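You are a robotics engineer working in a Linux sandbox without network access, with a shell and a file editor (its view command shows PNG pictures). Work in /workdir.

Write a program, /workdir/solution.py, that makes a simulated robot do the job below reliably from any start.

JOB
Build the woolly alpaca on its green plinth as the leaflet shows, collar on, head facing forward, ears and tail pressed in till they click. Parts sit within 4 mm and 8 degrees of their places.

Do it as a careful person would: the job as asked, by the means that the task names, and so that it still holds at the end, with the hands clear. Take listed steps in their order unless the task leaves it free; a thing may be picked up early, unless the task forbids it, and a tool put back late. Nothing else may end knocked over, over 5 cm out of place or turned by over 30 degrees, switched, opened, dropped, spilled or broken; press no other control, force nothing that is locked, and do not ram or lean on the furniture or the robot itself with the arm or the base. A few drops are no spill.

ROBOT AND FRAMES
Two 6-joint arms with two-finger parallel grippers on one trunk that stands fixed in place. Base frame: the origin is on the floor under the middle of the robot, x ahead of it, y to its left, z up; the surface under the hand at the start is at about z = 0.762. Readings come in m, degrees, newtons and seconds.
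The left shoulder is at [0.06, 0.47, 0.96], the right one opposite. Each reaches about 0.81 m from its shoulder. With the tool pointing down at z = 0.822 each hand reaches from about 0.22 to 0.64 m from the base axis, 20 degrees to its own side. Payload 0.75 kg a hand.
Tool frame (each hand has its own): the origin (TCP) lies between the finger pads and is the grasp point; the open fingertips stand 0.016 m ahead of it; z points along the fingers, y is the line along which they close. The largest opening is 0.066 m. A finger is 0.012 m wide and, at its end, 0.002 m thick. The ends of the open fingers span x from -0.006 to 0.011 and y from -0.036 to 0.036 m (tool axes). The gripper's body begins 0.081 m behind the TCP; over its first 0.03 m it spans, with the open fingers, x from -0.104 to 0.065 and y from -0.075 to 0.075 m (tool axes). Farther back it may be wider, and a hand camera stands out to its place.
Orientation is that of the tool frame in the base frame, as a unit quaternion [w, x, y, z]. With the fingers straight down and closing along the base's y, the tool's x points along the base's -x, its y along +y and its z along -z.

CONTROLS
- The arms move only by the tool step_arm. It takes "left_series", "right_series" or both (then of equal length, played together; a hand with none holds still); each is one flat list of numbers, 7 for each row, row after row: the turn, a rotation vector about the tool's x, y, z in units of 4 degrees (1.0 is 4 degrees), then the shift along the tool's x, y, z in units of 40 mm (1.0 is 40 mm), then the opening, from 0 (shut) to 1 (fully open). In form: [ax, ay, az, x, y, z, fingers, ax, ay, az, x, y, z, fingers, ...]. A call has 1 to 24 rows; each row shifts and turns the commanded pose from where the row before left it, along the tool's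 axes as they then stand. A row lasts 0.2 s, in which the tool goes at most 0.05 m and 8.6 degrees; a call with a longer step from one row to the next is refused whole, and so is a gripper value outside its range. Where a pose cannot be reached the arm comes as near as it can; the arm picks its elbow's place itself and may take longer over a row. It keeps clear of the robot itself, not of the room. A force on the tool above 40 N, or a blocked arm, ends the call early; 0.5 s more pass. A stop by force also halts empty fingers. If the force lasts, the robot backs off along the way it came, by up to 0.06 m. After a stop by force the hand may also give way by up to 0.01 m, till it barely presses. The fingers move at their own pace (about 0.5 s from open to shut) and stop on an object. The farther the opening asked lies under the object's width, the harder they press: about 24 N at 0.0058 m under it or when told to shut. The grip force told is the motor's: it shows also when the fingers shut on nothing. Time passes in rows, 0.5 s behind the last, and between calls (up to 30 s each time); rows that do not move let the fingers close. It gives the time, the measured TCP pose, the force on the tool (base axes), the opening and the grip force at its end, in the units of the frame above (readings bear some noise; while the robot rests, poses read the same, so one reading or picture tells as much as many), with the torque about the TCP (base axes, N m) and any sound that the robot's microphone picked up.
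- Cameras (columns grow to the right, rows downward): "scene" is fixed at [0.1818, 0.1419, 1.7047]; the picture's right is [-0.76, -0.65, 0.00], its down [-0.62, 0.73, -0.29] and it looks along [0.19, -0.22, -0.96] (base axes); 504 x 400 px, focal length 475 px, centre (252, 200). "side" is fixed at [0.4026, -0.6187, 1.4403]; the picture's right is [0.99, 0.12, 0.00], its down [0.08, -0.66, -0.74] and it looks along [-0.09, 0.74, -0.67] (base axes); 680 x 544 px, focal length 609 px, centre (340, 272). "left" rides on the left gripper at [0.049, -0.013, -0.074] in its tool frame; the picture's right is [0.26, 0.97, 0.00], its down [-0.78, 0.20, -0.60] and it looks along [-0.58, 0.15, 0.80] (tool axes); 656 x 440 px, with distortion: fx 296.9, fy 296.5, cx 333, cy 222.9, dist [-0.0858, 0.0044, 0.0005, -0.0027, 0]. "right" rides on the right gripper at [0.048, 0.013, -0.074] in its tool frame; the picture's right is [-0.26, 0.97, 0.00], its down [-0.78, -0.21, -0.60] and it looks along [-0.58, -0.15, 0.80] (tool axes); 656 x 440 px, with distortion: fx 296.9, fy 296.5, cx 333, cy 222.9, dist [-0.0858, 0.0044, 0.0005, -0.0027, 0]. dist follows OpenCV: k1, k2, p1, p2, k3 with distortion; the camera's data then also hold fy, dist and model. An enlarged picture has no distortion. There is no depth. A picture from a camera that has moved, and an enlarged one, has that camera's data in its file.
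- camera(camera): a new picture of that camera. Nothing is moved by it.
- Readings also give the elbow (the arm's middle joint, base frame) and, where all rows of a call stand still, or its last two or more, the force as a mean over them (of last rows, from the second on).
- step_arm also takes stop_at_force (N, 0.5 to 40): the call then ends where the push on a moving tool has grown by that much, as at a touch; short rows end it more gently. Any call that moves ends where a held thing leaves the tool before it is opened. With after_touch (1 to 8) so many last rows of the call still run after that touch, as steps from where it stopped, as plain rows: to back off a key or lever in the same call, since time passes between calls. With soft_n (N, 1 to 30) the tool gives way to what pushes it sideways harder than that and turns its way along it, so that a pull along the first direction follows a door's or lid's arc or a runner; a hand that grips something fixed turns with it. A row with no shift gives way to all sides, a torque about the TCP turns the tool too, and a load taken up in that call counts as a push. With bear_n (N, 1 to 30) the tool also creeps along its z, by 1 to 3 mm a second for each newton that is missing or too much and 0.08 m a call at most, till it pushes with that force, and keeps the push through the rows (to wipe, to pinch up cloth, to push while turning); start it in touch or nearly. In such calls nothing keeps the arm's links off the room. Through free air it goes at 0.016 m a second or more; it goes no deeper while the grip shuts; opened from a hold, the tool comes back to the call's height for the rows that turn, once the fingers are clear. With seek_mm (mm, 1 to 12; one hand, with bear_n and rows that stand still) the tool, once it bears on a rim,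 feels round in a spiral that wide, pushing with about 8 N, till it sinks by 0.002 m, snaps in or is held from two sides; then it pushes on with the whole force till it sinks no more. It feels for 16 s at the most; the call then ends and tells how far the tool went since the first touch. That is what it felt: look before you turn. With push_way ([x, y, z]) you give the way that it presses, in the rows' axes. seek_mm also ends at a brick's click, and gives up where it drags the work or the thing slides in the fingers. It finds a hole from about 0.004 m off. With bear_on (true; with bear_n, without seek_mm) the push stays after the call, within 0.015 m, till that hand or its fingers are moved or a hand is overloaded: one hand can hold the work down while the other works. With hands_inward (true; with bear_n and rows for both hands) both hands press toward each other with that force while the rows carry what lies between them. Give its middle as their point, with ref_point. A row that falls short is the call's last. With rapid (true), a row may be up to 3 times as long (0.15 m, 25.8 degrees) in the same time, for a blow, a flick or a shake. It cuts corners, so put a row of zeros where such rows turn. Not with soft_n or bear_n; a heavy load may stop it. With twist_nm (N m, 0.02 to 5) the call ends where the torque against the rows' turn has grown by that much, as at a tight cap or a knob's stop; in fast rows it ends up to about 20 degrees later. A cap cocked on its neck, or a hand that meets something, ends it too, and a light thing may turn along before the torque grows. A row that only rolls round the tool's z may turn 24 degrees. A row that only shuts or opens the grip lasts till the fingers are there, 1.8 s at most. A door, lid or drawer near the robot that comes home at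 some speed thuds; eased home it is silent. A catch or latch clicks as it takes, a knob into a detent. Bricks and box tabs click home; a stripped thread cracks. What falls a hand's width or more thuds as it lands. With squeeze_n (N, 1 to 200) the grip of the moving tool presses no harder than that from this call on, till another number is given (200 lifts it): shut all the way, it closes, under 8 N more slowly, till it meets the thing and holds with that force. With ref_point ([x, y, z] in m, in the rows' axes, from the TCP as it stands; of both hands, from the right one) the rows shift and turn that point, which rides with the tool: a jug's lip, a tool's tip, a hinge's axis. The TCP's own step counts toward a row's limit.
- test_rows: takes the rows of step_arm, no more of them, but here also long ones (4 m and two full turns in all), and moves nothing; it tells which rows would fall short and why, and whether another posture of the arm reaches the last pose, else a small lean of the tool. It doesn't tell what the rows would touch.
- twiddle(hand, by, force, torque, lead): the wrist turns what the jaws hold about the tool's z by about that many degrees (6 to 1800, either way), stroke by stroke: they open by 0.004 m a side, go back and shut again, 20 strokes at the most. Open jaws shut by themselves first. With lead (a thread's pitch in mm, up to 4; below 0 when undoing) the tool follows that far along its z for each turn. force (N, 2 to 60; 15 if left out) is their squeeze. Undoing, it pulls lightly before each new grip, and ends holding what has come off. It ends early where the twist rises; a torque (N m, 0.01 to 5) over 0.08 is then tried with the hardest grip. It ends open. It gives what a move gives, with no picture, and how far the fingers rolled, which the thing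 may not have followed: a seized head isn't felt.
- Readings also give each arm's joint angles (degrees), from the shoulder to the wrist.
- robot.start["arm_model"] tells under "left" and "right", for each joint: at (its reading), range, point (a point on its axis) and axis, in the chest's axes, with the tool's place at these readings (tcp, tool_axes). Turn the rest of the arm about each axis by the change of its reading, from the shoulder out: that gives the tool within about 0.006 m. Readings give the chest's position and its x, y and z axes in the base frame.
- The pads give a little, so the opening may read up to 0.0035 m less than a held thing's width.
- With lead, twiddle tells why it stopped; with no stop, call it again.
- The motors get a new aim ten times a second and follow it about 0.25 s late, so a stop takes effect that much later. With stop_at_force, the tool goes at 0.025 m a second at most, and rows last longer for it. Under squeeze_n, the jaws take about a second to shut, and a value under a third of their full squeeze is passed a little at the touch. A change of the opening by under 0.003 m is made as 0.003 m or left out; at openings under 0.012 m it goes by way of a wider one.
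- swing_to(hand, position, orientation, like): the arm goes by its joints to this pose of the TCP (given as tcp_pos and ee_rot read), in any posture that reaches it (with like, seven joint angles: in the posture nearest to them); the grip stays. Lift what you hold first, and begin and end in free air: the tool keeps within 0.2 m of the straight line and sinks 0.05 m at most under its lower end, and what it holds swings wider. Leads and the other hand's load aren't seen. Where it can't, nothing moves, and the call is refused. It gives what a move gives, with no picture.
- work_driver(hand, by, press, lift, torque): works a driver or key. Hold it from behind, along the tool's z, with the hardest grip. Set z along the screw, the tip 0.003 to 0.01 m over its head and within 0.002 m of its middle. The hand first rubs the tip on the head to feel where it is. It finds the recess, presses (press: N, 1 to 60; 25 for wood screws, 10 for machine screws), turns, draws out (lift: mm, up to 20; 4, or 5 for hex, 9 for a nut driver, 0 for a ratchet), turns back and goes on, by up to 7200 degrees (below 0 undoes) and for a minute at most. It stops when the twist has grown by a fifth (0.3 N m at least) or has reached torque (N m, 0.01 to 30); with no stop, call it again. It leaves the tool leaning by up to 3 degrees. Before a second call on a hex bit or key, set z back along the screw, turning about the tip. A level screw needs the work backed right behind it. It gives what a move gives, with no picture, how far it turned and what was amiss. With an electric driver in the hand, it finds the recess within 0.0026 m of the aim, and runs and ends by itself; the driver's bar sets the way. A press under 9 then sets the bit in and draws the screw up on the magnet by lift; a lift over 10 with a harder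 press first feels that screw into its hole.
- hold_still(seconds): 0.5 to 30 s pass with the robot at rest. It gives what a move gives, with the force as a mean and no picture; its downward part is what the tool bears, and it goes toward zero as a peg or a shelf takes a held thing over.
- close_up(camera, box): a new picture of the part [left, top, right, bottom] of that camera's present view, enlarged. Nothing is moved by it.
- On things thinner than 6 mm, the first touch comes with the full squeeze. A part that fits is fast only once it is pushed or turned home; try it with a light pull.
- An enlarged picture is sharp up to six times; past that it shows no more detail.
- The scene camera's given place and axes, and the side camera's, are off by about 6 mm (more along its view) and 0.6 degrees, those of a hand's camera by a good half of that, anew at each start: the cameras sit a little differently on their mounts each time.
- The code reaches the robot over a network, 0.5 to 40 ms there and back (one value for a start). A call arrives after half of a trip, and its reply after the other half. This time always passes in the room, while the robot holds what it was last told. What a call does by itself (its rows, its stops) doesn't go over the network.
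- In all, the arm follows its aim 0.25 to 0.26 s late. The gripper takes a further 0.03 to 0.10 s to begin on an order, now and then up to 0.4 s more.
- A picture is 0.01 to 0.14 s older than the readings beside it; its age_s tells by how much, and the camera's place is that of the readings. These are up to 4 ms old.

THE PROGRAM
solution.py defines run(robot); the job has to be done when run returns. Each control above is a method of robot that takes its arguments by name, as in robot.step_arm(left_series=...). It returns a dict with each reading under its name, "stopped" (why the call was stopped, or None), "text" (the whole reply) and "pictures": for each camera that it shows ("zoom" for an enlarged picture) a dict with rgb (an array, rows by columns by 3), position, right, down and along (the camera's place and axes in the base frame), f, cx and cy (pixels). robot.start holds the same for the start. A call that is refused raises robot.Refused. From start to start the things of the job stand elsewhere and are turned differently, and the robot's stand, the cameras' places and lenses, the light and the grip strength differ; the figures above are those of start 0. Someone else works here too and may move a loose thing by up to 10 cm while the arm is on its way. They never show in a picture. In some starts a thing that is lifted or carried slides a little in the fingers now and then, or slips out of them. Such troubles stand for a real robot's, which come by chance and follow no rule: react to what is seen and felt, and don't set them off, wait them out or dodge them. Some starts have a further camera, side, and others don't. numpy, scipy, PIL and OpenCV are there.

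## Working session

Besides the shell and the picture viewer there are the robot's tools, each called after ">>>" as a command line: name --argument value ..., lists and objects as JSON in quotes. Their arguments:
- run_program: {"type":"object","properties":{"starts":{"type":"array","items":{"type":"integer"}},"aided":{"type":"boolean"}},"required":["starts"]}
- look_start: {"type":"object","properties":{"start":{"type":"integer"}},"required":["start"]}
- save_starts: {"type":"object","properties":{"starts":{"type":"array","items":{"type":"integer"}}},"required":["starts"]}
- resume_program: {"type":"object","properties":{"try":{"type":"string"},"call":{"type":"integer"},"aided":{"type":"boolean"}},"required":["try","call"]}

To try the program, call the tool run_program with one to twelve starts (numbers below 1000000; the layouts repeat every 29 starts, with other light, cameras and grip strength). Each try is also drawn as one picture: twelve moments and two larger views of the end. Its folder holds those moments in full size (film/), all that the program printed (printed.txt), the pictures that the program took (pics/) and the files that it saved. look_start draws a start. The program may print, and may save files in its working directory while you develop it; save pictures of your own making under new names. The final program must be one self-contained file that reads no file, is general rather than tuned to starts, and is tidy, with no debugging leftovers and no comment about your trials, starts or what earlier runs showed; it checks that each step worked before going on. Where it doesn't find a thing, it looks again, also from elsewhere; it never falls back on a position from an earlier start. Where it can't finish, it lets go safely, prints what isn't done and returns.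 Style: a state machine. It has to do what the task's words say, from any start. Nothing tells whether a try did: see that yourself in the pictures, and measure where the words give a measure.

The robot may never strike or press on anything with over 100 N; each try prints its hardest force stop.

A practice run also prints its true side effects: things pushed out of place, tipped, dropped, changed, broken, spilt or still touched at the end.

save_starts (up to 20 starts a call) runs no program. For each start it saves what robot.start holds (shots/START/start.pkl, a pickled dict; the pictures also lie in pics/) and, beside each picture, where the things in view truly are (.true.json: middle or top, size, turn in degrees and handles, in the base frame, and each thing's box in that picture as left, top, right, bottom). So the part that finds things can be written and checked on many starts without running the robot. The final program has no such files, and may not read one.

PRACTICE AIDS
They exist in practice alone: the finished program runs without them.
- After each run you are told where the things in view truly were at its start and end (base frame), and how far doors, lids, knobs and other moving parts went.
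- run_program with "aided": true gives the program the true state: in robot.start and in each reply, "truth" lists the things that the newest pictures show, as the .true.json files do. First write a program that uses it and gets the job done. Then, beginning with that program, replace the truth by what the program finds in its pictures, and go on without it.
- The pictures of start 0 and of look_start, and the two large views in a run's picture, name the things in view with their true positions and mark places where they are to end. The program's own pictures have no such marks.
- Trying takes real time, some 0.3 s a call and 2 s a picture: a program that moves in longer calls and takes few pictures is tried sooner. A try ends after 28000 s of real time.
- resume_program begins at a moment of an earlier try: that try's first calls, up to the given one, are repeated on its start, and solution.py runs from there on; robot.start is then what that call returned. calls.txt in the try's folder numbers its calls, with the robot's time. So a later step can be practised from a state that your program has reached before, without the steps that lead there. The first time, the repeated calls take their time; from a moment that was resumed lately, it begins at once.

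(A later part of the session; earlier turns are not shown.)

```bash
cd /workdir; sed -n 2268,2560p solution.py
```

```text
# ----------------------------------------------------------------------------------------------
# The job
# ----------------------------------------------------------------------------------------------

PRESS_FORCES = (6, 11, 15, 18, 21, 24, 27, 30)
WRIGGLES = (0, 0, 1 / 3, -1 / 3, 2 / 3, -2 / 3, 1, -1)
EAR_SHOULDER = 19.8 * MM * UP
FINGER_EDGES = np.array([(-3.5, 0, 11.5), (9.5, 0, 11.5)]) * MM
MOST_MISSES, MOST_TRIES, MOST_SURVEYS, MOST_STATES = 6, 14, 30, 900


class State(Enum):
    SURVEY = auto()
    FORESEE = auto()
    EXAMINE = auto()
    CHOOSE = auto()
    REACH = auto()
    SHOVE = auto()
    TAKE = auto()
    CARRY = auto()
    ALIGN = auto()
    INSERT = auto()
    PRESS = auto()
    RELEASE = auto()
    CHECK = auto()
    RECOVER = auto()
    INSPECT = auto()
    GIVE_UP = auto()
    DONE = auto()


def offset_from(seat, part):
    """How far the part's leading point is from its place in the seat, and by what angle the part is askew."""
    entry = np.array(HANDLING[part.name].entry) * MM
    local = inverse(seat_pose(seat)) @ part.world
    askew = norm(rot_log(local[:3, :3])) if HANDLING[part.name].turns == 1 else angle_between(local[:3, 2], UP)
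    return apply(local, entry) - entry, askew


class Job:
    """Builds the alpaca: each state is a method that gives the next one."""

    def __init__(self, robot):
        self.place = Workplace(robot)
        self.seated, self.tries, self.surveys, self.inspections = {}, Counter(), 0, 0
        self.part = self.grasp = self.setting = self.eye = None
        self.misses, self.leeway, self.within_reach = 0, 0.0, {}

    @property
    def arm(self):
        return self.grasp.arm

    @property
    def holding(self):
        return self.grasp is not None and self.arm.held is not None

    def run(self):
        actions = {State.SURVEY: self.survey, State.FORESEE: self.foresee, State.EXAMINE: self.examine,
                   State.CHOOSE: self.choose, State.REACH: self.reach, State.SHOVE: self.shove, State.TAKE: self.take,
                   State.CARRY: self.carry, State.ALIGN: self.align, State.INSERT: self.insert, State.PRESS: self.press,
                   State.RELEASE: self.release, State.CHECK: self.check, State.RECOVER: self.recover,
                   State.INSPECT: self.inspect, State.GIVE_UP: self.give_up}
        state, count = State.SURVEY, 0
        while state is not State.DONE:
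            count += 1
            if count > MOST_STATES:
                state = State.GIVE_UP
            try:
                state = actions[state]()
            except (Halted, self.place.robot.Refused, np.linalg.LinAlgError):
                state = State.DONE if state is State.GIVE_UP else State.RECOVER

    # What is to be done

    def open_steps(self):
        """The steps that are not done: the kind of part, and its free seats."""
        steps = []
        for name, base, holes in STEPS:
            taken = [seat.local[:3, 3] for seat in self.seated.values() if seat.name == name]
            free = [hole for hole in holes if all(norm(np.array(hole) * MM - place) > MM for place in taken)]
            if free:
                steps.append((name, seats_on(name, self.place.named(base)[0], free)))
        return steps

    def loose(self, name):
        return [t for t in self.place.named(name) if t not in self.seated]

    def planner(self, part, leeway=0.0):
        return Planner(part, self.place.things, self.place.arms, self.leeway + leeway)

    def stages(self, seat):
        """Supposes a part in the seat. Gives for each later part how awkward its seat is, that seat, and the things
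        that stand by then."""
        things = [t for t in self.place.things if t.name not in HANDLING or t in self.seated]
        built = {seat.name: Frame(seat.name, seat.local, seat.base, SHAPES[seat.name])}
        things.append(built[seat.name])
        for name, seats in self.open_steps():
            seats = [s._replace(base=built.get(s.base.name, s.base)) for s in seats
                     if name != "leg" and (name != seat.name or norm((s.local - seat.local)[:3, 3]) > MM)]
            while seats:
                planner = Planner(Frame(name, shape=SHAPES[name]), things, self.place.arms)
                costs = [min((option[0] for option in planner.suitable([s])), default=10) for s in seats]
                hardest = seats.pop(int(np.argmax(costs)))
                yield max(costs), hardest, list(things)
                built[name] = Frame(name, hardest.local, hardest.base, SHAPES[name])
                things.append(built[name])

    def ranked(self, name, seats):
        """The seats, those first that leave the most room for what comes later."""
        if name == "leg":
            source = np.mean([middle(t) for t in self.loose(name)], axis=0)
            shoulder = min((arm.origin for arm in self.place.arms), key=lambda origin: norm(origin - source))
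            return sorted(seats, key=lambda seat: -norm(seat_pose(seat)[:3, 3] - shoulder))
        return sorted(seats, key=lambda seat: sum(stage[0] for stage in self.stages(seat)) if len(seats) > 1 else 0)

    def uncertain(self, step):
        """The parts for later steps that are not known to stay within reach while the alpaca grows."""
        return [t for t in self.place.things if t.name in HANDLING and t.name not in ("leg", "body", step)
                and t.parent is None and self.tries[t, "foreseen"] < 6
                and norm(middle(t) - self.within_reach.get((t, step), 0)) > 0.008]

    def neighbours(self, part, within):
        """The loose parts near the part, nearest first."""
        points = apply(part.world, part.shape.cloud(4))
        gaps = {t: Solids([t]).distances(points, within).min() for t in self.place.things
                if t.name in HANDLING and t is not part and t.parent is None}
        return sorted((t for t, gap in gaps.items() if gap < within), key=gaps.get)

    def burden(self, part):
        """The loose parts that lie on the part."""
        return [t for t in self.neighbours(part, 3 * MM)
                if t.name in SMALL and raised(t) > 3 * MM and middle(t)[2] > middle(part)[2] + 3 * MM]

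    def options(self, name, seats):
        """Ways to get on with a step, the best first: cost, grasp, setting and part."""
        parts = [t for t in self.loose(name) if t not in self.place.lost]
        begun = [t for t in parts if t.parent is seats[0].base]
        if begun:
            parts, seats = begun[:1], [min(seats, key=lambda seat: norm((seat.local - begun[0].local)[:3, 3])
                                           + 0.01 * offset_from(seat, begun[0])[1])]
        free = [t for t in parts if not self.burden(t)]
        for seat in self.ranked(name, seats):
            for limit in (7.0, 14.0):
                yield min(((*self.planner(t).direct([seat], limit), t) for t in free),
                          key=lambda option: option[0], default=(0, None))
                for part in free if self.tries[name, "moved"] < 2 * len(parts) + 3 and limit < 10 else ():
                    yield *self.planner(part).detour([seat], self.place.free_spots(part)), part
        for part in parts:
            for thing in self.burden(part) + self.neighbours(part, 0.035):
                yield *self.planner(thing).detour([], self.place.free_spots(thing)), thing
        for part in parts:
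            if part.parent is None and self.tries[part, "examined"]:
                yield *Shover(part, self.place.things, self.place.arms, self.leeway).shove(), part

    # Looking at the work, and handling it

    def look_at_part(self, radius):
        """Looks at the part from the hand that is to take it; tells whether it is there."""
        part = self.part
        return self.place.shows_part(self.place.snap(self.arm, ball(apply(part.world, hub(part)), radius)), part)

    def miss_part(self):
        """Notes that the part is not where it was thought to be; gives the next state."""
        if self.part.parent is None:
            self.place.mirages.append((self.part.name, apply(self.part.world, hub(self.part))))
            self.place.lose(self.part)
        return State.SURVEY

    def upset(self):
        """Whether the pictures have shown that something was moved."""
        self.tries["upset"] += self.place.upset
        return self.place.upset and self.tries["upset"] < MOST_TRIES

    def look_at_work(self, seat=None):
        """Looks at the part, and at the mouth of a seat, from its hand and from the watching one."""
        place, handling = self.place, HANDLING[self.part.name]
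        points, targets = [ball(p, 0.012) for p in apply(self.part.world, self.part.shape.cloud(20))], [self.part]
        if seat is not None and seat.base is not TABLE:
            points.append(ball(apply(seat_pose(seat), (handling.entry + handling.mouth * UP) * MM), 0.03))
            targets.insert(0, seat.base.chain()[-1])
        if self.holding:
            place.belief.loosen(self.part, 0.04 * jolt(self.part))
        shots = [place.snap(self.arm, np.vstack(points))]
        if self.eye is not None and seat is not None:
            shots.append(place.snap(self.eye, np.vstack(points), 6))
        return place.study(shots, targets)

    def seat_is_there(self, scores):
        base = self.setting.seat.base
        seen = [scores[t] for t in self.place.family(base.chain()[-1]) if t in scores and t is not self.part]
        return base is TABLE or (bool(seen) and scores.get(base, max(seen)) > FOUND)

    def hold(self):
        """The present hold, as the pictures have shown it."""
        return self.grasp.hold._replace(pose=inverse(self.part.local))

    def aim(self, height):
        """The tool's goal, and its leading point, for the part that high above its seat."""
        seat = self.setting.seat
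        goal = shifted(seat_pose(seat, self.setting.turn), height * UP) @ inverse(self.part.local)
        entry = self.grasp.hold.grip if seat.base is TABLE else np.array(HANDLING[self.part.name].entry) * MM
        return goal, apply(self.part.local, entry)

    def height(self):
        return -self.arm.miss(*self.aim(0.0))[2]

    def mouth(self):
        return 0.0 if self.setting.seat.base is TABLE else HANDLING[self.part.name].mouth * MM

    def slipped_out(self):
        return self.arm.width < 0.35 * self.grasp.hold.width * MM

    def approach(self):
        """Brings the hand over its grasp."""
        place, arm = self.place, self.arm
        self.eye, arm.opening = None, self.grasp.opening
        if clearance(arm, self.grasp.angles, arm.opening, Solids(place.other(arm).limbs), tips=False) < 0.02:
            place.park(place.other(arm))
        place.travel(arm, self.grasp.hover)
        place.belief.loosen(self.part, 0.05 * jolt(self.part))

    def descend(self, goal):
        """Lowers the fingertips the last bit of the way, lightly; tells whether they got there."""
        self.arm.settle(shifted(goal, 0.006 * UP), FINGERTIP, 1.2 * MM, 0.008, 4)
        self.arm.settle(goal, FINGERTIP, 1.1 * MM, 0.004, 3, push=0)
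        miss = self.arm.miss(goal, FINGERTIP)
        return norm(miss[:2]) < 2.7 * MM and miss[2] > -4.5 * MM

    def take_by_tip(self):
        """Takes a standing ear by its tapering tip, where the fingers cannot slide down it."""
        arm, standing, tool = self.arm, self.part.world, self.arm.tool.world
        shift = apply(standing, EAR_SHOULDER) - min(apply(tool, FINGER_EDGES), key=lambda point: point[2])
        for drop in 0.0, 3 * MM, shift[2]:
            arm.grip(self.setting.opening)
            goal = shifted(tool, shift - drop * UP)
            arm.rise(arm.miss(goal, FINGERTIP)[2] - 2 * MM, 0.008)
            arm.settle(goal, FINGERTIP, 0.8 * MM, tries=5, push=0)
            arm.grip(0)
            if arm.width > 4 * MM:
                break
            arm.rise(0.006, 0.006)
        self.part.local = inverse(arm.tool.world) @ standing

    def put_back(self):
        """Lets the part go where it was taken from."""
        arm = self.arm
        self.place.travel(arm, self.grasp.hover)
        arm.line(arm.pose_at(self.grasp.angles)[:3, 3] + 3 * MM * UP - arm.tool.world[:3, 3], 0.012)
        arm.grip(self.grasp.opening)
        arm.held = None
        self.place.lose(self.part)
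        arm.line(0.04 * UP, 0.015)

    # The states

    def survey(self):
        """Finds out where everything is: from overhead, and from the hands for what that doesn't show."""
        place = self.place
        self.surveys, self.eye = self.surveys + 1, None
        if self.surveys > MOST_SURVEYS:
            return State.GIVE_UP
        if self.holding:
            place.travel(self.arm, self.grasp.hover)
        for arm in sorted(place.arms, key=lambda a: -a.tool.world[2, 3]) * 2:
            place.park(arm)
        place.take_stock(place.survey_shot())
        for arm in place.arms:
            if arm not in place.calibrated and place.named("plinth")[0] not in place.lost:
                place.calibrate(arm)
        needed = [name for name, _ in self.open_steps()[:1]] + ["plinth"]
        wanted = [t for t in place.lost if t.parent is None and (t.name != "parts rack" or self.surveys == 1)
                  and (self.tries[t, "sought"] < 3 or t.name in needed)]
        if wanted:
            place.sweep(wanted)
        for thing in wanted:
            self.tries[thing, "sought"] = (self.tries[thing, "sought"] + 1) * (thing in place.lost)
        self.seated, place.upset = {t: seat for t, seat in self.seated.items() if t.parent is seat.base}, False
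        unfound = any(t.name in HANDLING and self.tries[t, "sought"] == 1 for t in wanted)
        if unfound or len(place.calibrated) < len(place.arms):
            return State.SURVEY
        return State.CARRY if self.holding else State.CHOOSE

    def foresee(self):
        """Moves a loose part now, if the grown alpaca would make it hard to take when its turn comes."""
        steps = self.open_steps()
        seat = self.ranked(*next(step for step in steps if step[0] != "leg"))[0]
        stages = {stage[1].name: stage[1:] for stage in self.stages(seat)}
        for part in self.uncertain(steps[0][0]):
            seat, things = stages.get(part.name, (None, []))
            later = Planner(part, things, self.place.arms, -2 * MM)
            cost = 0 if seat is None or self.burden(part) else later.easiest(7)
```

```bash
cd /workdir; sed -n 2560,2837p solution.py
```

```text
            cost = 0 if seat is None or self.burden(part) else later.easiest(7)
            if cost > 2 and (cost >= 7 or cost > self.planner(part, -2 * MM).easiest(7) + 2):
                self.part = part
                self.tries[part, "foreseen"] += 1
                if not self.tries[part, "examined"]:
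                    return State.EXAMINE
                _, grasp, setting = self.planner(part).detour([seat], self.place.free_spots(part), later)
                if grasp:
                    self.grasp, self.setting = grasp, setting
                    return State.REACH
            self.within_reach[part, steps[0][0]] = middle(part)
        return State.CHOOSE

    def examine(self):
        """Looks closely at a part that seems hard to take; it may not lie as it was seen from afar."""
        self.tries[self.part, "examined"] += 1
        return State.CHOOSE if self.place.confirm(self.part) else self.miss_part()

    def choose(self):
        """Picks the next part, and the way to bring it to its seat or to a better place on the table."""
        steps = self.open_steps()
        if not steps:
            return State.INSPECT
        name, seats = steps[0]
        self.leeway = np.clip(0.5 * (self.tries[name, len(seats)] - 2), 0, 2) * MM
        if self.upset():
            return State.SURVEY
        if seats[0].base not in self.place.lost and self.uncertain(name):
            return State.FORESEE
        self.tries[name, len(seats)] += 1
        if self.tries[name, len(seats)] > MOST_TRIES:
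            return State.GIVE_UP
        if seats[0].base not in self.place.lost:
            for option in self.options(name, seats):
                if option[1] is not None:
                    _, self.grasp, self.setting, self.part = option
                    if self.tries[self.part, "failed"] > 2 * self.tries[self.part, "examined"] + 1:
                        return State.EXAMINE
                    if self.setting.seat.name == "shove":
                        return State.SHOVE
                    self.tries[name, "moved"] += self.setting.seat.base is TABLE
                    return State.REACH
        parts = [t for t in self.loose(name) if t not in self.place.lost]
        if not parts or self.tries[name, len(seats)] % 2 == 0:
            return State.SURVEY
        self.part = min(parts, key=lambda part: self.tries[part, "examined"])
        return State.EXAMINE

    def reach(self):
        """Brings the open hand over the part, and down around it."""
        arm, part, hold = self.arm, self.part, self.grasp.hold
        self.approach()
        if not self.look_at_part(0.06):
            return self.miss_part()
        if self.upset():
            return State.SURVEY
        for above in (0.012, 0.0):
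            goal = part.world @ hold.pose
            angles = arm.posture_near(goal, arm.angles)
            if angles is None or self.planner(part, 0.9 * MM).try_grasp(arm, hold, angles)[1] is None:
                arm.line(0.025 * UP)
                return State.CHOOSE
            if above and not (arm.settle(shifted(goal, above * UP), FINGERTIP, 1.5 * MM)
                              and self.look_at_part(0.04)):
                return State.RECOVER
        return State.TAKE if self.descend(goal) else State.RECOVER

    def shove(self):
        """Sets the shut fingertips down behind the part, pushes it over the table, and goes back the same way."""
        arm, part = self.arm, self.part
        start, spot = part.world @ self.grasp.hold.pose, middle(part)
        shift = self.setting.seat.local[:3, 3] - part.world[:3, 3]
        arm.grip(0)
        self.approach()
        if self.look_at_part(0.06) is False or norm(middle(part) - spot) > 6 * MM or self.upset():
            return State.SURVEY
        start = shifted(start, (middle(part) - spot) * (1, 1, 0))
        if not (arm.settle(shifted(start, 0.012 * UP), FINGERTIP, 1.5 * MM) and self.descend(start)):
            return State.RECOVER
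        path = np.linspace(np.zeros(3), shift + 4 * MM * unit(shift), 3 + int(norm(shift) / 0.008))
        part.local = shifted(part.local, shift)
        self.place.lose(part)
        for step in [*path[1:], *path[-2::-2], path[0]]:
            arm.nudge(shifted(start, step), FINGERTIP, 0)
        arm.rise(0.012, 0.006)
        arm.line(max(arm.pose_at(self.grasp.hover)[2, 3] - arm.tool.world[2, 3], 0.02) * UP)
        return State.SURVEY

    def take(self):
        """Shuts the fingers, checks that they hold the part, and lifts it clear."""
        place, arm, part, hold = self.place, self.arm, self.part, self.grasp.hold
        arm.grip(0)
        if self.slipped_out() or not -5 * MM < arm.width - hold.width * MM < 3.5 * MM:
            arm.grip(self.grasp.opening)
            place.belief.loosen(part, jolt(part))
            return State.RECOVER
        carrier, arm.held, arm.clicked, self.misses = part.parent, part, False, 0
        part.hang_on(arm.tool)
        part.local = shifted(part.local, (0, -apply(part.local, hold.grip)[1], 0))
        place.belief.restart(part, 0.2 * jolt(part))
        if carrier is not None:
            place.belief.loosen(carrier.chain()[-1], 0.15 * jolt(carrier.chain()[-1]))
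        if carrier is self.setting.seat.base and self.height() < self.mouth() - 4 * MM:
            return State.INSERT
        arm.rise(0.006 if carrier is None else 0.018, 0.005)
        arm.line(max(arm.pose_at(self.grasp.hover)[2, 3] - arm.tool.world[2, 3], 0.02) * UP)
        self.look_at_work()
        return State.RECOVER if self.slipped_out() else State.CARRY

    def carry(self):
        """Takes the part over its seat, with the other hand posted to watch."""
        place, arm, seat = self.place, self.arm, self.setting.seat
        planner = self.planner(self.part)
        seats = [seat] if seat.base not in place.lost and self.misses <= MOST_MISSES else []
        self.setting = (planner.setting(arm, self.hold(), seats)[1]
                        or planner.put_down(arm, self.hold(), place.free_spots(self.part, 12)))
        if self.setting is None:
            self.put_back()
            return State.SURVEY
        seat, eye, handling = self.setting.seat, place.other(arm), HANDLING[self.part.name]
        mouth = apply(seat_pose(seat), (handling.entry + (handling.mouth + 8) * UP) * MM)
        pegs = [apply(leg.world, (0, 0, 0.068)) for leg in place.named("leg")]
        points = np.array(pegs) if seat.name == "body" else ball(mouth, 0.005)
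        postures = [self.setting.angles, self.setting.hover]
        self.eye = eye if seat.base is not TABLE and place.watch(eye, arm, postures, points) else None
        if self.eye is None:
            place.park(eye)
        place.travel(arm, self.setting.hover)
        return State.ALIGN

    def align(self):
        """Lines the part up just above the mouth of its seat, by what the two cameras show."""
        arm, seat = self.arm, self.setting.seat
        for above in (0.007, 0.003) if seat.base is not TABLE else (0.004,):
            scores = self.look_at_work(seat)
            if self.slipped_out():
                return State.RECOVER
            if not self.seat_is_there(scores) or self.upset():
                arm.line(0.03 * UP)
                return State.SURVEY
            angles = arm.posture_near(self.aim(0.0)[0], arm.angles)
            if angles is None or norm(arm.miss(*self.aim(0.0))[3:]) > 6 * DEG and self.misses < 4:
                self.misses += 1
                arm.line(0.015 * UP)
                return State.CARRY
            arm.settle(*self.aim(self.mouth() + above), max(0.2 * above, 0.6 * MM))
        return State.INSERT

    def insert(self):
        """Lowers the part in short, light moves, and wriggles it where it sticks. Where it stays on the rim, it is
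        lifted and lined up anew; one that stands firm in the mouth is let go, to settle by itself."""
        arm, mouth, stalls, turn = self.arm, self.mouth(), 0, self.setting.turn
        for _ in range(50):
            height = self.height()
            wriggle = HANDLING[self.part.name].wriggle * DEG * (2.5 * MM < height < mouth - 1.2 * MM)
            if height < 0.7 * MM or stalls >= (len(WRIGGLES) if wriggle else 3):
                break
            stride = 0.0022 if height > mouth - 5 * MM else 0.004 if height < 0.02 else 0.008
            turn = turn if stalls else self.setting.turn
            self.setting = self.setting._replace(turn=turn + WRIGGLES[stalls] * wriggle)
            arm.nudge(*self.aim(max(height - stride, -MM)), push=min(0.01 + 0.8 * stalls, 3))
            stalls = stalls + 1 if height - self.height() < 0.25 * min(stride, height) else 0
        self.setting = self.setting._replace(turn=turn if stalls else self.setting.turn)
        if self.slipped_out():
            return State.RECOVER
        firm = self.part.name in ("neck", "body", "head") and self.misses >= 2
        if mouth and self.height() > mouth - (1.2 * MM if firm else 4 * MM):
            self.misses += 1
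            arm.settle(*self.aim(max(mouth, self.height()) + 4 * MM), 1.5 * MM, tries=2, push=0)
            return State.ALIGN if self.misses <= MOST_MISSES else State.CARRY
        return State.PRESS if self.part.name in SMALL and mouth else State.RELEASE

    def press(self):
        """Presses an ear or the tail straight down, harder and harder, till it clicks."""
        arm = self.arm
        if self.part.name == "ear" and not arm.clicked:
            self.take_by_tip()
        for force in PRESS_FORCES:
            if arm.clicked or self.height() < -9 * MM:
                break
            arm.nudge(*self.aim(self.height() - MM), push=force)
        arm.nudge(*self.aim(self.height()), push=0)
        return State.RELEASE

    def release(self):
        """Opens the fingers and draws them straight up, or back from under a part that stands on an edge."""
        place, arm, part, seat = self.place, self.arm, self.part, self.setting.seat
        arm.grip(self.setting.opening)
        part.hang_on(None if seat.base is TABLE else seat.base)
        arm.held = None
        if seat.name == "edge":
            arm.line(-0.045 * arm.tool.world[:3, 2], 0.008)
            arm.line(0.03 * UP)
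            part.local = toppled(part)
            place.belief.restart(part, jolt(part))
            return State.SURVEY
        if seat.base is TABLE:
            part.local = seat_pose(seat, self.setting.turn)
        else:
            part.local = seat.local
            if arm.clicked and part.name in SMALL:
                self.seated[part] = seat
            place.belief.loosen(seat.base.chain()[-1], 0.06 * jolt(seat.base.chain()[-1]))
        place.belief.restart(part, (0.01 if arm.clicked else 0.3) * jolt(part))
        arm.rise(0.014, 0.007)
        arm.line(max(arm.pose_at(self.setting.hover)[2, 3] - arm.tool.world[2, 3] + 0.01, 0.025) * UP)
        return State.CHECK

    def check(self):
        """Looks whether the part sits where it should; an ear or the tail has to have clicked, too."""
        part, seat = self.part, self.setting.seat
        if self.look_at_work(seat).get(part, 0) < FOUND and not self.place.confirm(part):
            self.place.lose(part)
            return State.SURVEY
        if seat.base is not TABLE and part not in self.seated:
            offset, askew = offset_from(seat, part)
            self.tries[part, "set"] += 1
            if norm(offset) < 2.5 * MM and askew < 6 * DEG and (part.name not in SMALL or self.tries[part, "set"] > 3):
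                self.seated[part] = seat
        return State.CHOOSE

    def recover(self):
        """After a stop, a slip or a miss: gets the hand clear, and finds out how things stand."""
        self.tries["recover"] += 1
        if self.grasp is None or self.tries["recover"] > 4 * MOST_TRIES:
            return State.SURVEY if self.grasp is None else State.GIVE_UP
        arm = self.arm
        if self.holding and arm.clicked and self.part.name in SMALL and self.height() < 0.015:
            return State.RELEASE
        arm.failures.append(self.setting.angles if self.holding and self.setting else self.grasp.angles)
        self.tries[self.part, "failed"] += 1
        if self.holding:
            arm.grip(0)
        if self.holding and self.slipped_out():
            arm.held, arm.opening = None, self.grasp.opening
            self.place.lose(self.part)
        if arm.tool.world[2, 3] < TABLE_Z + 0.3:
            arm.rise(0.012, 0.006)
            arm.line(0.04 * UP)
        return State.SURVEY

    def inspect(self):
        """Looks the finished alpaca over from both sides, and parks the arms."""
        place, centre, scores = self.place, middle(self.place.named("body")[0]) + 0.02 * UP, {}
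        self.inspections += 1
        views = [(swing, elevation, 0, 0.28) for elevation in (30, 45) for swing in (0, 20, -20)]
        for arm in place.arms:
            if place.view(arm, centre, views):
                place.belief.loosen(arm.tool, spread(1.5, 0.6))
                for part, score in place.study([place.snap(arm, ball(centre, 0.14))], place.named("plinth")).items():
                    scores[part] = max(score, scores.get(part, 0))
        gone = [part for part in self.seated if scores.get(part, 0) < FOUND + 0.1 and not place.confirm(part)]
        off = [part for part, seat in self.seated.items()
               if norm(offset_from(seat, part)[0]) > 3.5 * MM or offset_from(seat, part)[1] > 7 * DEG]
        if (gone or off) and self.inspections < 3:
            for part in gone:
                place.lose(part)
            for part in off:
                del self.seated[part]
            return State.SURVEY
        for arm in place.arms * 2:
            place.park(arm)
        if gone or off:
            print("Not done: these parts may not sit right:", ", ".join(part.name for part in gone + off))
        return State.DONE

    def give_up(self):
        """Puts down what is held, parks the arms and tells what is missing."""
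        print("Not done:", ", ".join(name for name, _ in self.open_steps()) or "the last inspection")
        if self.holding:
            self.put_back()
        for arm in self.place.arms * 2:
            self.place.park(arm)
        return State.DONE


def run(robot):
    Job(robot).run()
```

>>> run_program --starts '[127,128,129,130,131,132,133,134]'

```text
start 127: the program ran to its end; ended at 590 s after 547 calls; force stops 0; side effects: none; picture: runs/029_start127/film.png
truly, at the start (base frame, m): alpaca plinth middle [0.46, -0.103, 0.773], turned -65.0 degrees; alpaca leg middle [0.456, 0.121, 0.811], turned -73.0 degrees; alpaca leg middle [0.508, 0.137, 0.811], turned -73.0 degrees; alpaca leg middle [0.47, 0.075, 0.811], turned -73.0 degrees; alpaca leg middle [0.522, 0.091, 0.811], turned -73.0 degrees; alpaca body middle [0.318, 0.198, 0.786], turned 2.0 degrees; alpaca neck middle [0.312, 0.039, 0.803], turned 174.0 degrees; beaded collar middle [0.262, -0.256, 0.767], turned -152.0 degrees; alpaca head middle [0.309, -0.154, 0.778], turned 42.0 degrees; alpaca ear middle [0.27, 0.096, 0.768], turned 89.0 degrees; alpaca ear middle [0.379, 0.019, 0.768], turned 5.0 degrees; pompom tail middle [0.311, -0.006, 0.771], turned -19.0 degrees; leg rack middle [0.489, 0.106, 0.774], turned -73.0 degrees; parts rack middle [0.415, -0.25, 0.774], turned -90.0 degrees; folder middle [0.345, 0.429, 0.81], turned -88.0 degrees; folder middle [0.345, 0.433, 0.8], turned -93.0 degrees
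truly, at the end (base frame, m): alpaca plinth middle [0.461, -0.102, 0.773], turned -65.0 degrees; alpaca leg middle [0.432, -0.071, 0.809], turned 54.0 degrees; alpaca leg middle [0.456, -0.06, 0.809], turned -19.0 degrees; alpaca leg middle [0.49, -0.133, 0.809], turned -6.0 degrees; alpaca leg middle [0.466, -0.144, 0.809], turned -108.0 degrees; alpaca body middle [0.461, -0.102, 0.86], turned -65.0 degrees; alpaca neck middle [0.478, -0.138, 0.91], turned 115.0 degrees; beaded collar middle [0.478, -0.138, 0.887], turned 86.0 degrees; alpaca head middle [0.483, -0.149, 0.954], turned -65.0 degrees; alpaca ear middle [0.485, -0.131, 0.98], turned 152.0 degrees; alpaca ear middle [0.468, -0.139, 0.98], turned -148.0 degrees; pompom tail middle [0.442, -0.06, 0.89], turned -110.0 degrees; folder middle [0.345, 0.429, 0.81], turned -88.0 degrees; folder middle [0.345, 0.433, 0.8], turned -93.0 degrees; folder middle [0.345, 0.451, 0.79], turned -85.0 degrees; folder middle [0.345, 0.441, 0.778], turned -92.0 degrees

start 128: the program ran to its end; ended at 601 s after 564 calls; force stops 0; side effects: none; picture: runs/029_start128/film.png
truly, at the start (base frame, m): alpaca plinth middle [0.427, -0.125, 0.773], turned -90.0 degrees; alpaca leg middle [0.419, 0.107, 0.811], turned -110.0 degrees; alpaca leg middle [0.47, 0.088, 0.811], turned -110.0 degrees; alpaca leg middle [0.403, 0.062, 0.811], turned -110.0 degrees; alpaca leg middle [0.453, 0.043, 0.811], turned -110.0 degrees; alpaca body middle [0.296, -0.076, 0.786], turned -136.0 degrees; alpaca neck middle [0.355, -0.19, 0.803], turned 78.0 degrees; beaded collar middle [0.519, -0.208, 0.767], turned 101.0 degrees; alpaca head middle [0.541, -0.107, 0.778], turned 118.0 degrees; alpaca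 ear middle [0.484, -0.019, 0.768], turned 115.0 degrees; alpaca ear middle [0.499, -0.26, 0.768], turned 170.0 degrees; pompom tail middle [0.27, -0.279, 0.771], turned 69.0 degrees; leg rack middle [0.436, 0.075, 0.774], turned -110.0 degrees; parts rack middle [0.452, -0.323, 0.774], turned -101.0 degrees; folder middle [0.345, 0.379, 0.81], turned -88.0 degrees; folder middle [0.345, 0.383, 0.8], turned -93.0 degrees
truly, at the end (base frame, m): alpaca plinth middle [0.427, -0.124, 0.773], turned -90.0 degrees; alpaca leg middle [0.414, -0.164, 0.809], turned 2.0 degrees; alpaca leg middle [0.414, -0.084, 0.809], turned -90.0 degrees; alpaca leg middle [0.44, -0.084, 0.809], turned -30.0 degrees; alpaca leg middle [0.44, -0.164, 0.809], turned -2.0 degrees; alpaca body middle [0.427, -0.124, 0.86], turned -90.0 degrees; alpaca neck middle [0.428, -0.164, 0.91], turned -179.0 degrees; beaded collar middle [0.427, -0.164, 0.887], turned 73.0 degrees; alpaca head middle [0.428, -0.176, 0.954], turned -89.0 degrees; alpaca ear middle [0.418, -0.162, 0.98], turned 128.0 degrees; alpaca ear middle [0.437, -0.161, 0.98], turned -164.0 degrees; pompom tail middle [0.427, -0.078, 0.89], turned -132.0 degrees; paste tub lid middle [0.36, 0.652, 0.908], turned -90.0 degrees; folder middle [0.345, 0.379, 0.81], turned -88.0 degrees; folder middle [0.345, 0.383, 0.8], turned -93.0 degrees; folder middle [0.345, 0.401, 0.79], turned -85.0 degrees

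start 129: the program ran to its end; ended at 750 s after 639 calls; force stops 0; side effects: none; picture: runs/029_start129/film.png
truly, at the start (base frame, m): alpaca plinth middle [0.435, -0.02, 0.773], turned -90.0 degrees; alpaca leg middle [0.46, 0.194, 0.811], turned -71.0 degrees; alpaca leg middle [0.511, 0.212, 0.811], turned -71.0 degrees; alpaca leg middle [0.476, 0.149, 0.811], turned -71.0 degrees; alpaca leg middle [0.527, 0.167, 0.811], turned -71.0 degrees; alpaca body middle [0.539, -0.105, 0.786], turned 99.0 degrees; alpaca neck middle [0.316, -0.014, 0.803], turned -107.0 degrees; beaded collar middle [0.338, -0.077, 0.767], turned -34.0 degrees; alpaca head middle [0.261, -0.183, 0.778], turned -176.0 degrees; alpaca ear middle [0.537, -0.203, 0.768], turned 32.0 degrees; alpaca ear middle [0.43, -0.133, 0.768], turned 138.0 degrees; pompom tail middle [0.431, 0.086, 0.771], turned -3.0 degrees; parts rack middle [0.415, -0.2, 0.774], turned -90.0 degrees; leg rack middle [0.494, 0.181, 0.774], turned -71.0 degrees; woolly alpaca leaflet middle [0.7, -0.017, 0.895], turned -87.0 degrees; folder middle [0.345, 0.479, 0.81], turned -88.0 degrees
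truly, at the end (base frame, m): alpaca plinth middle [0.436, -0.022, 0.773], turned -90.0 degrees; alpaca leg middle [0.449, 0.018, 0.809], turned 136.0 degrees; alpaca leg middle [0.423, 0.018, 0.809], turned -44.0 degrees; alpaca leg middle [0.449, -0.062, 0.809], turned 179.0 degrees; alpaca leg middle [0.423, -0.062, 0.809], turned -45.0 degrees; alpaca body middle [0.436, -0.022, 0.86], turned 90.0 degrees; alpaca neck middle [0.436, 0.018, 0.91], turned 179.0 degrees; beaded collar middle [0.436, 0.018, 0.887], turned -35.0 degrees; alpaca head middle [0.436, 0.031, 0.954], turned 89.0 degrees; alpaca ear middle [0.426, 0.016, 0.98], turned -142.0 degrees; alpaca ear middle [0.445, 0.016, 0.98], turned 78.0 degrees; pompom tail middle [0.436, -0.068, 0.89], turned 127.0 degrees; folder middle [0.345, 0.479, 0.81], turned -88.0 degrees; folder middle [0.345, 0.483, 0.8], turned -93.0 degrees; folder middle [0.345, 0.501, 0.79], turned -85.0 degrees; folder middle [0.345, 0.491, 0.778], turned -92.0 degrees

start 130: the program ran to its end; ended at 682 s after 599 calls; force stops 0; side effects: none; picture: runs/029_start130/film.png
truly, at the start (base frame, m): alpaca plinth middle [0.507, 0.04, 0.773], turned -87.0 degrees; alpaca leg middle [0.357, 0.288, 0.811], turned -89.0 degrees; alpaca leg middle [0.411, 0.289, 0.811], turned -89.0 degrees; alpaca leg middle [0.358, 0.24, 0.811], turned -89.0 degrees; alpaca leg middle [0.412, 0.241, 0.811], turned -89.0 degrees; alpaca body middle [0.276, 0.147, 0.786], turned -86.0 degrees; alpaca neck middle [0.269, 0.029, 0.803], turned 83.0 degrees; beaded collar middle [0.335, 0.029, 0.767], turned -114.0 degrees; alpaca head middle [0.579, -0.131, 0.778], turned -25.0 degrees; alpaca ear middle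 [0.28, -0.077, 0.768], turned -65.0 degrees; alpaca ear middle [0.372, -0.048, 0.768], turned 78.0 degrees; pompom tail middle [0.341, -0.092, 0.771], turned -37.0 degrees; parts rack middle [0.415, -0.1, 0.774], turned -90.0 degrees; leg rack middle [0.385, 0.265, 0.774], turned -89.0 degrees; folder middle [0.345, 0.579, 0.81], turned -88.0 degrees; folder middle [0.345, 0.583, 0.8], turned -93.0 degrees
truly, at the end (base frame, m): alpaca plinth middle [0.507, 0.04, 0.773], turned -87.0 degrees; alpaca leg middle [0.492, 0.08, 0.809], turned 139.0 degrees; alpaca leg middle [0.496, 0.0, 0.809], turned 121.0 degrees; alpaca leg middle [0.518, 0.081, 0.809], turned 140.0 degrees; alpaca leg middle [0.522, 0.001, 0.809], turned 105.0 degrees; alpaca body middle [0.507, 0.04, 0.86], turned 93.0 degrees; alpaca neck middle [0.505, 0.08, 0.91], turned 3.0 degrees; beaded collar middle [0.506, 0.081, 0.887], turned -98.0 degrees; alpaca head middle [0.505, 0.092, 0.954], turned 93.0 degrees; alpaca ear middle [0.515, 0.078, 0.98], turned -122.0 degrees; alpaca ear middle [0.496, 0.077, 0.98], turned 138.0 degrees; pompom tail middle [0.509, -0.006, 0.89], turned 130.0 degrees; folder middle [0.345, 0.579, 0.81], turned -88.0 degrees; folder middle [0.345, 0.583, 0.8], turned -93.0 degrees; folder middle [0.345, 0.601, 0.79], turned -85.0 degrees; folder middle [0.345, 0.591, 0.778], turned -92.0 degrees

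start 131: the program ran to its end; ended at 693 s after 625 calls; force stops 0; side effects: none; picture: runs/029_start131/film.png
truly, at the start (base frame, m): alpaca plinth middle [0.387, 0.01, 0.773], turned 5.0 degrees; alpaca leg middle [0.455, 0.232, 0.811], turned -67.0 degrees; alpaca leg middle [0.504, 0.254, 0.811], turned -67.0 degrees; alpaca leg middle [0.473, 0.188, 0.811], turned -67.0 degrees; alpaca leg middle [0.523, 0.209, 0.811], turned -67.0 degrees; alpaca body middle [0.323, 0.257, 0.786], turned -89.0 degrees; alpaca neck middle [0.491, -0.127, 0.803], turned -100.0 degrees; beaded collar middle [0.533, -0.051, 0.767], turned -103.0 degrees; alpaca head middle [0.259, 0.004, 0.778], turned -114.0 degrees; alpaca ear middle [0.32, -0.131, 0.768], turned 130.0 degrees; alpaca ear middle [0.344, 0.132, 0.768], turned -49.0 degrees; pompom tail middle [0.545, 0.035, 0.771], turned 6.0 degrees; parts rack middle [0.415, -0.1, 0.774], turned -90.0 degrees; leg rack middle [0.489, 0.221, 0.774], turned -67.0 degrees
truly, at the end (base frame, m): alpaca plinth middle [0.388, 0.01, 0.773], turned 4.0 degrees; alpaca leg middle [0.349, -0.006, 0.809], turned -70.0 degrees; alpaca leg middle [0.427, 0.026, 0.809], turned 36.0 degrees; alpaca leg middle [0.347, 0.02, 0.809], turned -86.0 degrees; alpaca leg middle [0.429, 0.0, 0.809], turned -68.0 degrees; alpaca body middle [0.388, 0.01, 0.86], turned -176.0 degrees; alpaca neck middle [0.348, 0.007, 0.91], turned -176.0 degrees; beaded collar middle [0.348, 0.006, 0.887], turned -100.0 degrees; alpaca head middle [0.337, 0.006, 0.954], turned -176.0 degrees; alpaca ear middle [0.352, -0.003, 0.98], turned -54.0 degrees; alpaca ear middle [0.351, 0.016, 0.98], turned 114.0 degrees; pompom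 tail middle [0.434, 0.013, 0.89], turned 39.0 degrees; folder middle [0.345, 0.579, 0.81], turned -88.0 degrees; folder middle [0.345, 0.583, 0.8], turned -93.0 degrees; folder middle [0.345, 0.601, 0.79], turned -85.0 degrees; folder middle [0.345, 0.591, 0.778], turned -92.0 degrees

start 132: the program ran to its end; ended at 668 s after 590 calls; force stops 0; side effects: none; picture: runs/029_start132/film.png
truly, at the start (base frame, m): alpaca plinth middle [0.435, -0.02, 0.773], turned -90.0 degrees; alpaca leg middle [0.385, 0.234, 0.811], turned -91.0 degrees; alpaca leg middle [0.439, 0.232, 0.811], turned -91.0 degrees; alpaca leg middle [0.384, 0.186, 0.811], turned -91.0 degrees; alpaca leg middle [0.438, 0.185, 0.811], turned -91.0 degrees; alpaca body middle [0.285, 0.043, 0.786], turned 3.0 degrees; alpaca neck middle [0.489, -0.211, 0.803], turned 159.0 degrees; beaded collar middle [0.447, 0.105, 0.767], turned -107.0 degrees; alpaca head middle [0.521, 0.0, 0.778], turned -90.0 degrees; alpaca ear middle [0.324, -0.19, 0.768], turned 155.0 degrees; alpaca ear middle [0.275, -0.151, 0.768], turned -18.0 degrees; pompom tail middle [0.294, -0.037, 0.771], turned -23.0 degrees; leg rack middle [0.411, 0.209, 0.774], turned -91.0 degrees; parts rack middle [0.415, -0.2, 0.774], turned -90.0 degrees; woolly alpaca leaflet middle [0.705, -0.061, 0.895], turned -92.0 degrees; folder middle [0.345, 0.479, 0.81], turned -88.0 degrees
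truly, at the end (base frame, m): alpaca plinth middle [0.435, -0.021, 0.773], turned -92.0 degrees; alpaca leg middle [0.423, 0.02, 0.809], turned 139.0 degrees; alpaca leg middle [0.422, -0.061, 0.809], turned 121.0 degrees; alpaca leg middle [0.45, 0.019, 0.809], turned 124.0 degrees; alpaca leg middle [0.448, -0.061, 0.809], turned 118.0 degrees; alpaca body middle [0.436, -0.021, 0.86], turned 88.0 degrees; alpaca neck middle [0.437, 0.019, 0.91], turned 88.0 degrees; beaded collar middle [0.437, 0.019, 0.887], turned -108.0 degrees; alpaca head middle [0.437, 0.031, 0.954], turned 87.0 degrees; alpaca ear middle [0.427, 0.017, 0.98], turned -165.0 degrees; alpaca ear middle [0.446, 0.016, 0.98], turned -153.0 degrees; pompom tail middle [0.434, -0.067, 0.89], turned -124.0 degrees; folder middle [0.345, 0.479, 0.81], turned -88.0 degrees; folder middle [0.345, 0.483, 0.8], turned -93.0 degrees; folder middle [0.345, 0.501, 0.79], turned -85.0 degrees; folder middle [0.345, 0.491, 0.778], turned -92.0 degrees

start 133: the program ran to its end; ended at 814 s after 711 calls; force stops 0; side effects: none; picture: runs/029_start133/film.png
truly, at the start (base frame, m): alpaca plinth middle [0.496, -0.054, 0.773], turned 16.0 degrees; alpaca leg middle [0.471, 0.223, 0.811], turned -111.0 degrees; alpaca leg middle [0.522, 0.204, 0.811], turned -111.0 degrees; alpaca leg middle [0.454, 0.178, 0.811], turned -111.0 degrees; alpaca leg middle [0.504, 0.159, 0.811], turned -111.0 degrees; alpaca body middle [0.323, 0.049, 0.786], turned -110.0 degrees; alpaca neck middle [0.298, -0.201, 0.803], turned 55.0 degrees; beaded collar middle [0.507, -0.195, 0.767], turned 105.0 degrees; alpaca head middle [0.496, 0.046, 0.778], turned -2.0 degrees; alpaca ear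 middle [0.241, -0.013, 0.768], turned -98.0 degrees; alpaca ear middle [0.291, -0.147, 0.768], turned -162.0 degrees; pompom tail middle [0.433, -0.218, 0.79], turned 20.0 degrees; parts rack middle [0.406, -0.239, 0.774], turned -91.0 degrees; leg rack middle [0.488, 0.191, 0.774], turned -111.0 degrees; woolly alpaca leaflet middle [0.711, -0.014, 0.895], turned -92.0 degrees
truly, at the end (base frame, m): alpaca plinth middle [0.497, -0.056, 0.773], turned 16.0 degrees; alpaca leg middle [0.462, -0.079, 0.809], turned 89.0 degrees; alpaca leg middle [0.533, -0.032, 0.809], turned 136.0 degrees; alpaca leg middle [0.54, -0.057, 0.809], turned 139.0 degrees; alpaca leg middle [0.455, -0.054, 0.809], turned 148.0 degrees; alpaca body middle [0.498, -0.056, 0.86], turned -164.0 degrees; alpaca neck middle [0.459, -0.067, 0.91], turned 105.0 degrees; beaded collar middle [0.459, -0.066, 0.887], turned 107.0 degrees; alpaca head middle [0.448, -0.07, 0.954], turned -165.0 degrees; alpaca ear middle [0.46, -0.057, 0.98], turned 136.0 degrees; alpaca ear middle [0.464, -0.075, 0.98], turned -144.0 degrees; pompom tail middle [0.542, -0.044, 0.89], turned 147.0 degrees; folder middle [0.345, 0.479, 0.81], turned -88.0 degrees; folder middle [0.345, 0.483, 0.8], turned -93.0 degrees

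start 134: the program ran to its end; ended at 713 s after 613 calls; force stops 0; side effects: none; picture: runs/029_start134/film.png
truly, at the start (base frame, m): alpaca plinth middle [0.422, 0.013, 0.773], turned -80.0 degrees; alpaca leg middle [0.465, 0.18, 0.811], turned -87.0 degrees; alpaca leg middle [0.519, 0.183, 0.811], turned -87.0 degrees; alpaca leg middle [0.467, 0.132, 0.811], turned -87.0 degrees; alpaca leg middle [0.521, 0.135, 0.811], turned -87.0 degrees; alpaca body middle [0.37, 0.187, 0.786], turned -80.0 degrees; alpaca neck middle [0.346, -0.116, 0.803], turned -177.0 degrees; beaded collar middle [0.519, 0.002, 0.767], turned 166.0 degrees; alpaca head middle [0.254, 0.009, 0.778], turned -9.0 degrees; alpaca ear middle [0.327, -0.019, 0.768], turned 24.0 degrees; alpaca ear middle [0.337, -0.231, 0.768], turned 111.0 degrees; pompom tail middle [0.269, -0.212, 0.771], turned 169.0 degrees; parts rack middle [0.415, -0.2, 0.774], turned -90.0 degrees; leg rack middle [0.493, 0.158, 0.774], turned -87.0 degrees; woolly alpaca leaflet middle [0.71, 0.045, 0.895], turned -76.0 degrees; folder middle [0.345, 0.479, 0.81], turned -88.0 degrees
truly, at the end (base frame, m): alpaca plinth middle [0.422, 0.013, 0.773], turned -79.0 degrees; alpaca leg middle [0.402, 0.049, 0.809], turned 85.0 degrees; alpaca leg middle [0.443, -0.024, 0.809], turned -127.0 degrees; alpaca leg middle [0.428, 0.054, 0.809], turned -80.0 degrees; alpaca leg middle [0.417, -0.029, 0.809], turned -94.0 degrees; alpaca body middle [0.422, 0.012, 0.86], turned 101.0 degrees; alpaca neck middle [0.415, 0.052, 0.91], turned -169.0 degrees; beaded collar middle [0.414, 0.052, 0.887], turned 178.0 degrees; alpaca head middle [0.412, 0.063, 0.954], turned 103.0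 degrees; alpaca ear middle [0.425, 0.051, 0.98], turned -119.0 degrees; alpaca ear middle [0.406, 0.047, 0.98], turned -124.0 degrees; pompom tail middle [0.431, -0.033, 0.89], turned -135.0 degrees; folder middle [0.345, 0.479, 0.81], turned -88.0 degrees; folder middle [0.345, 0.483, 0.8], turned -93.0 degrees; folder middle [0.345, 0.501, 0.79], turned -85.0 degrees; folder middle [0.345, 0.491, 0.778], turned -92.0 degrees
```

View /workdir/runs/029_start129/film.png

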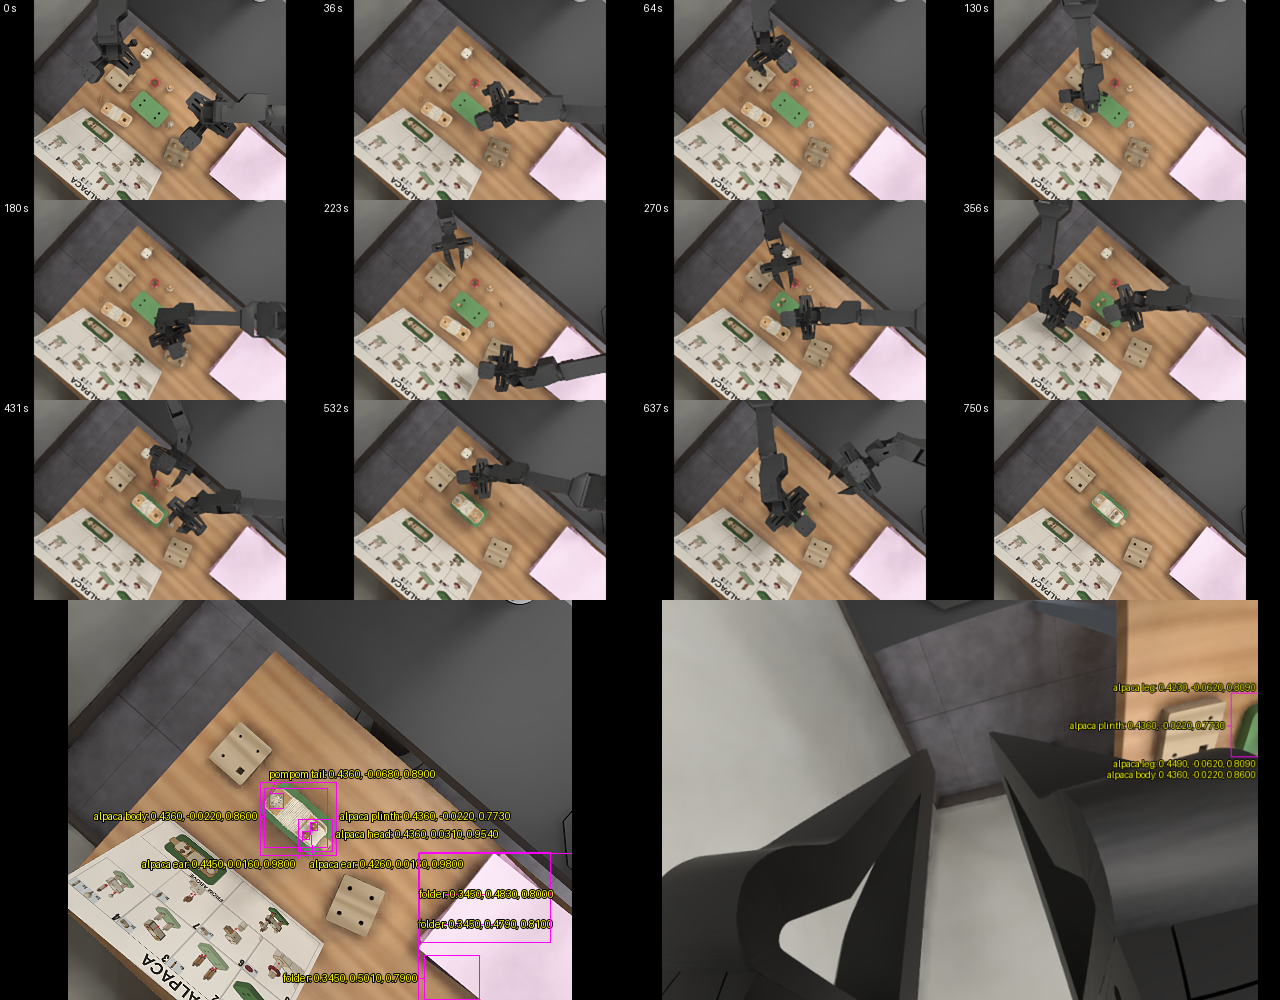

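```bash
cd /workdir; for d in runs/029_*; do echo "$d: $(cat $d/printed.txt | head -c 300)"; done; ls runs/029_start129 runs/029_start129/film; head -c 1500 runs/029_start129/calls.txt; ls pics | head -30
```

```text
runs/029_start127: 
runs/029_start128: 
runs/029_start129: 
runs/029_start130: 
runs/029_start131: 
runs/029_start132: 
runs/029_start133: 
runs/029_start134: 
runs/029_start129:
calls.txt
film
film.png
pics
printed.txt
solution.py

runs/029_start129/film:
00_0s.png
01_36s.png
02_64s.png
03_130s.png
04_180s.png
05_223s.png
06_270s.png
07_356s.png
08_431s.png
09_532s.png
10_637s.png
11_750s.png
1 3.2 s step_arm
2 6.1 s step_arm
3 6.2 s camera
4 6.2 s close_up
5 6.3 s close_up
6 6.3 s close_up
7 6.3 s close_up
8 6.4 s close_up
9 6.4 s close_up
10 6.5 s close_up
11 6.5 s close_up
12 6.5 s close_up
13 6.6 s close_up
14 6.6 s close_up
15 6.6 s close_up
16 6.7 s close_up
17 28.7 s step_arm
18 28.8 s camera
19 32.3 s step_arm
20 32.3 s camera
21 35.8 s step_arm
22 35.9 s camera
23 38.5 s step_arm
24 38.5 s camera
25 43.4 s step_arm
26 43.4 s camera
27 47.8 s step_arm
28 47.8 s camera
29 51.6 s step_arm
30 54.8 s step_arm
31 54.8 s camera
32 57.6 s step_arm
33 57.7 s camera
34 60.2 s step_arm
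35 60.2 s camera
36 64.1 s step_arm
37 64.1 s camera
38 66.6 s step_arm
39 66.6 s camera
40 69.8 s step_arm
41 69.9 s camera
42 73.5 s step_arm
43 95.9 s step_arm
44 95.9 s close_up
45 123.4 s step_arm
46 123.4 s close_up
47 124.6 s step_arm
48 125.4 s step_arm
49 125.4 s close_up
50 126.2 s step_arm
51 126.9 s step_arm
52 127.7 s step_arm
53 128.4 s step_arm
54 129.3 s step_arm
55 130.1 s step_arm
56 130.8 s step_arm
57 132.1 s step_arm
58 132.2 s close_up
59 136.6 s step_arm
60 136.6 s close_up
61 137.3 s step_arm
62 138.1 s step_arm
63 138.8 s step_arm
64 139.7 s step_arm
65 140.4 s step_arm
66 141.2 s step_arm
67 142.0 s step_arm
68 142.7 s step_arm
69 143.4 s step_arm
70 145.2 s step_arm
71 146.0 s step_arm
72 146.7 s step_arm
73 147.4 s step_arm
74 148.8 s step_arm
75 148.8 s close_up
76 170.2 s step_arm
77 174.2 s step_arm
78 174.2 s close_up
79 175.6 s step_arm
80 176.3 s step
```

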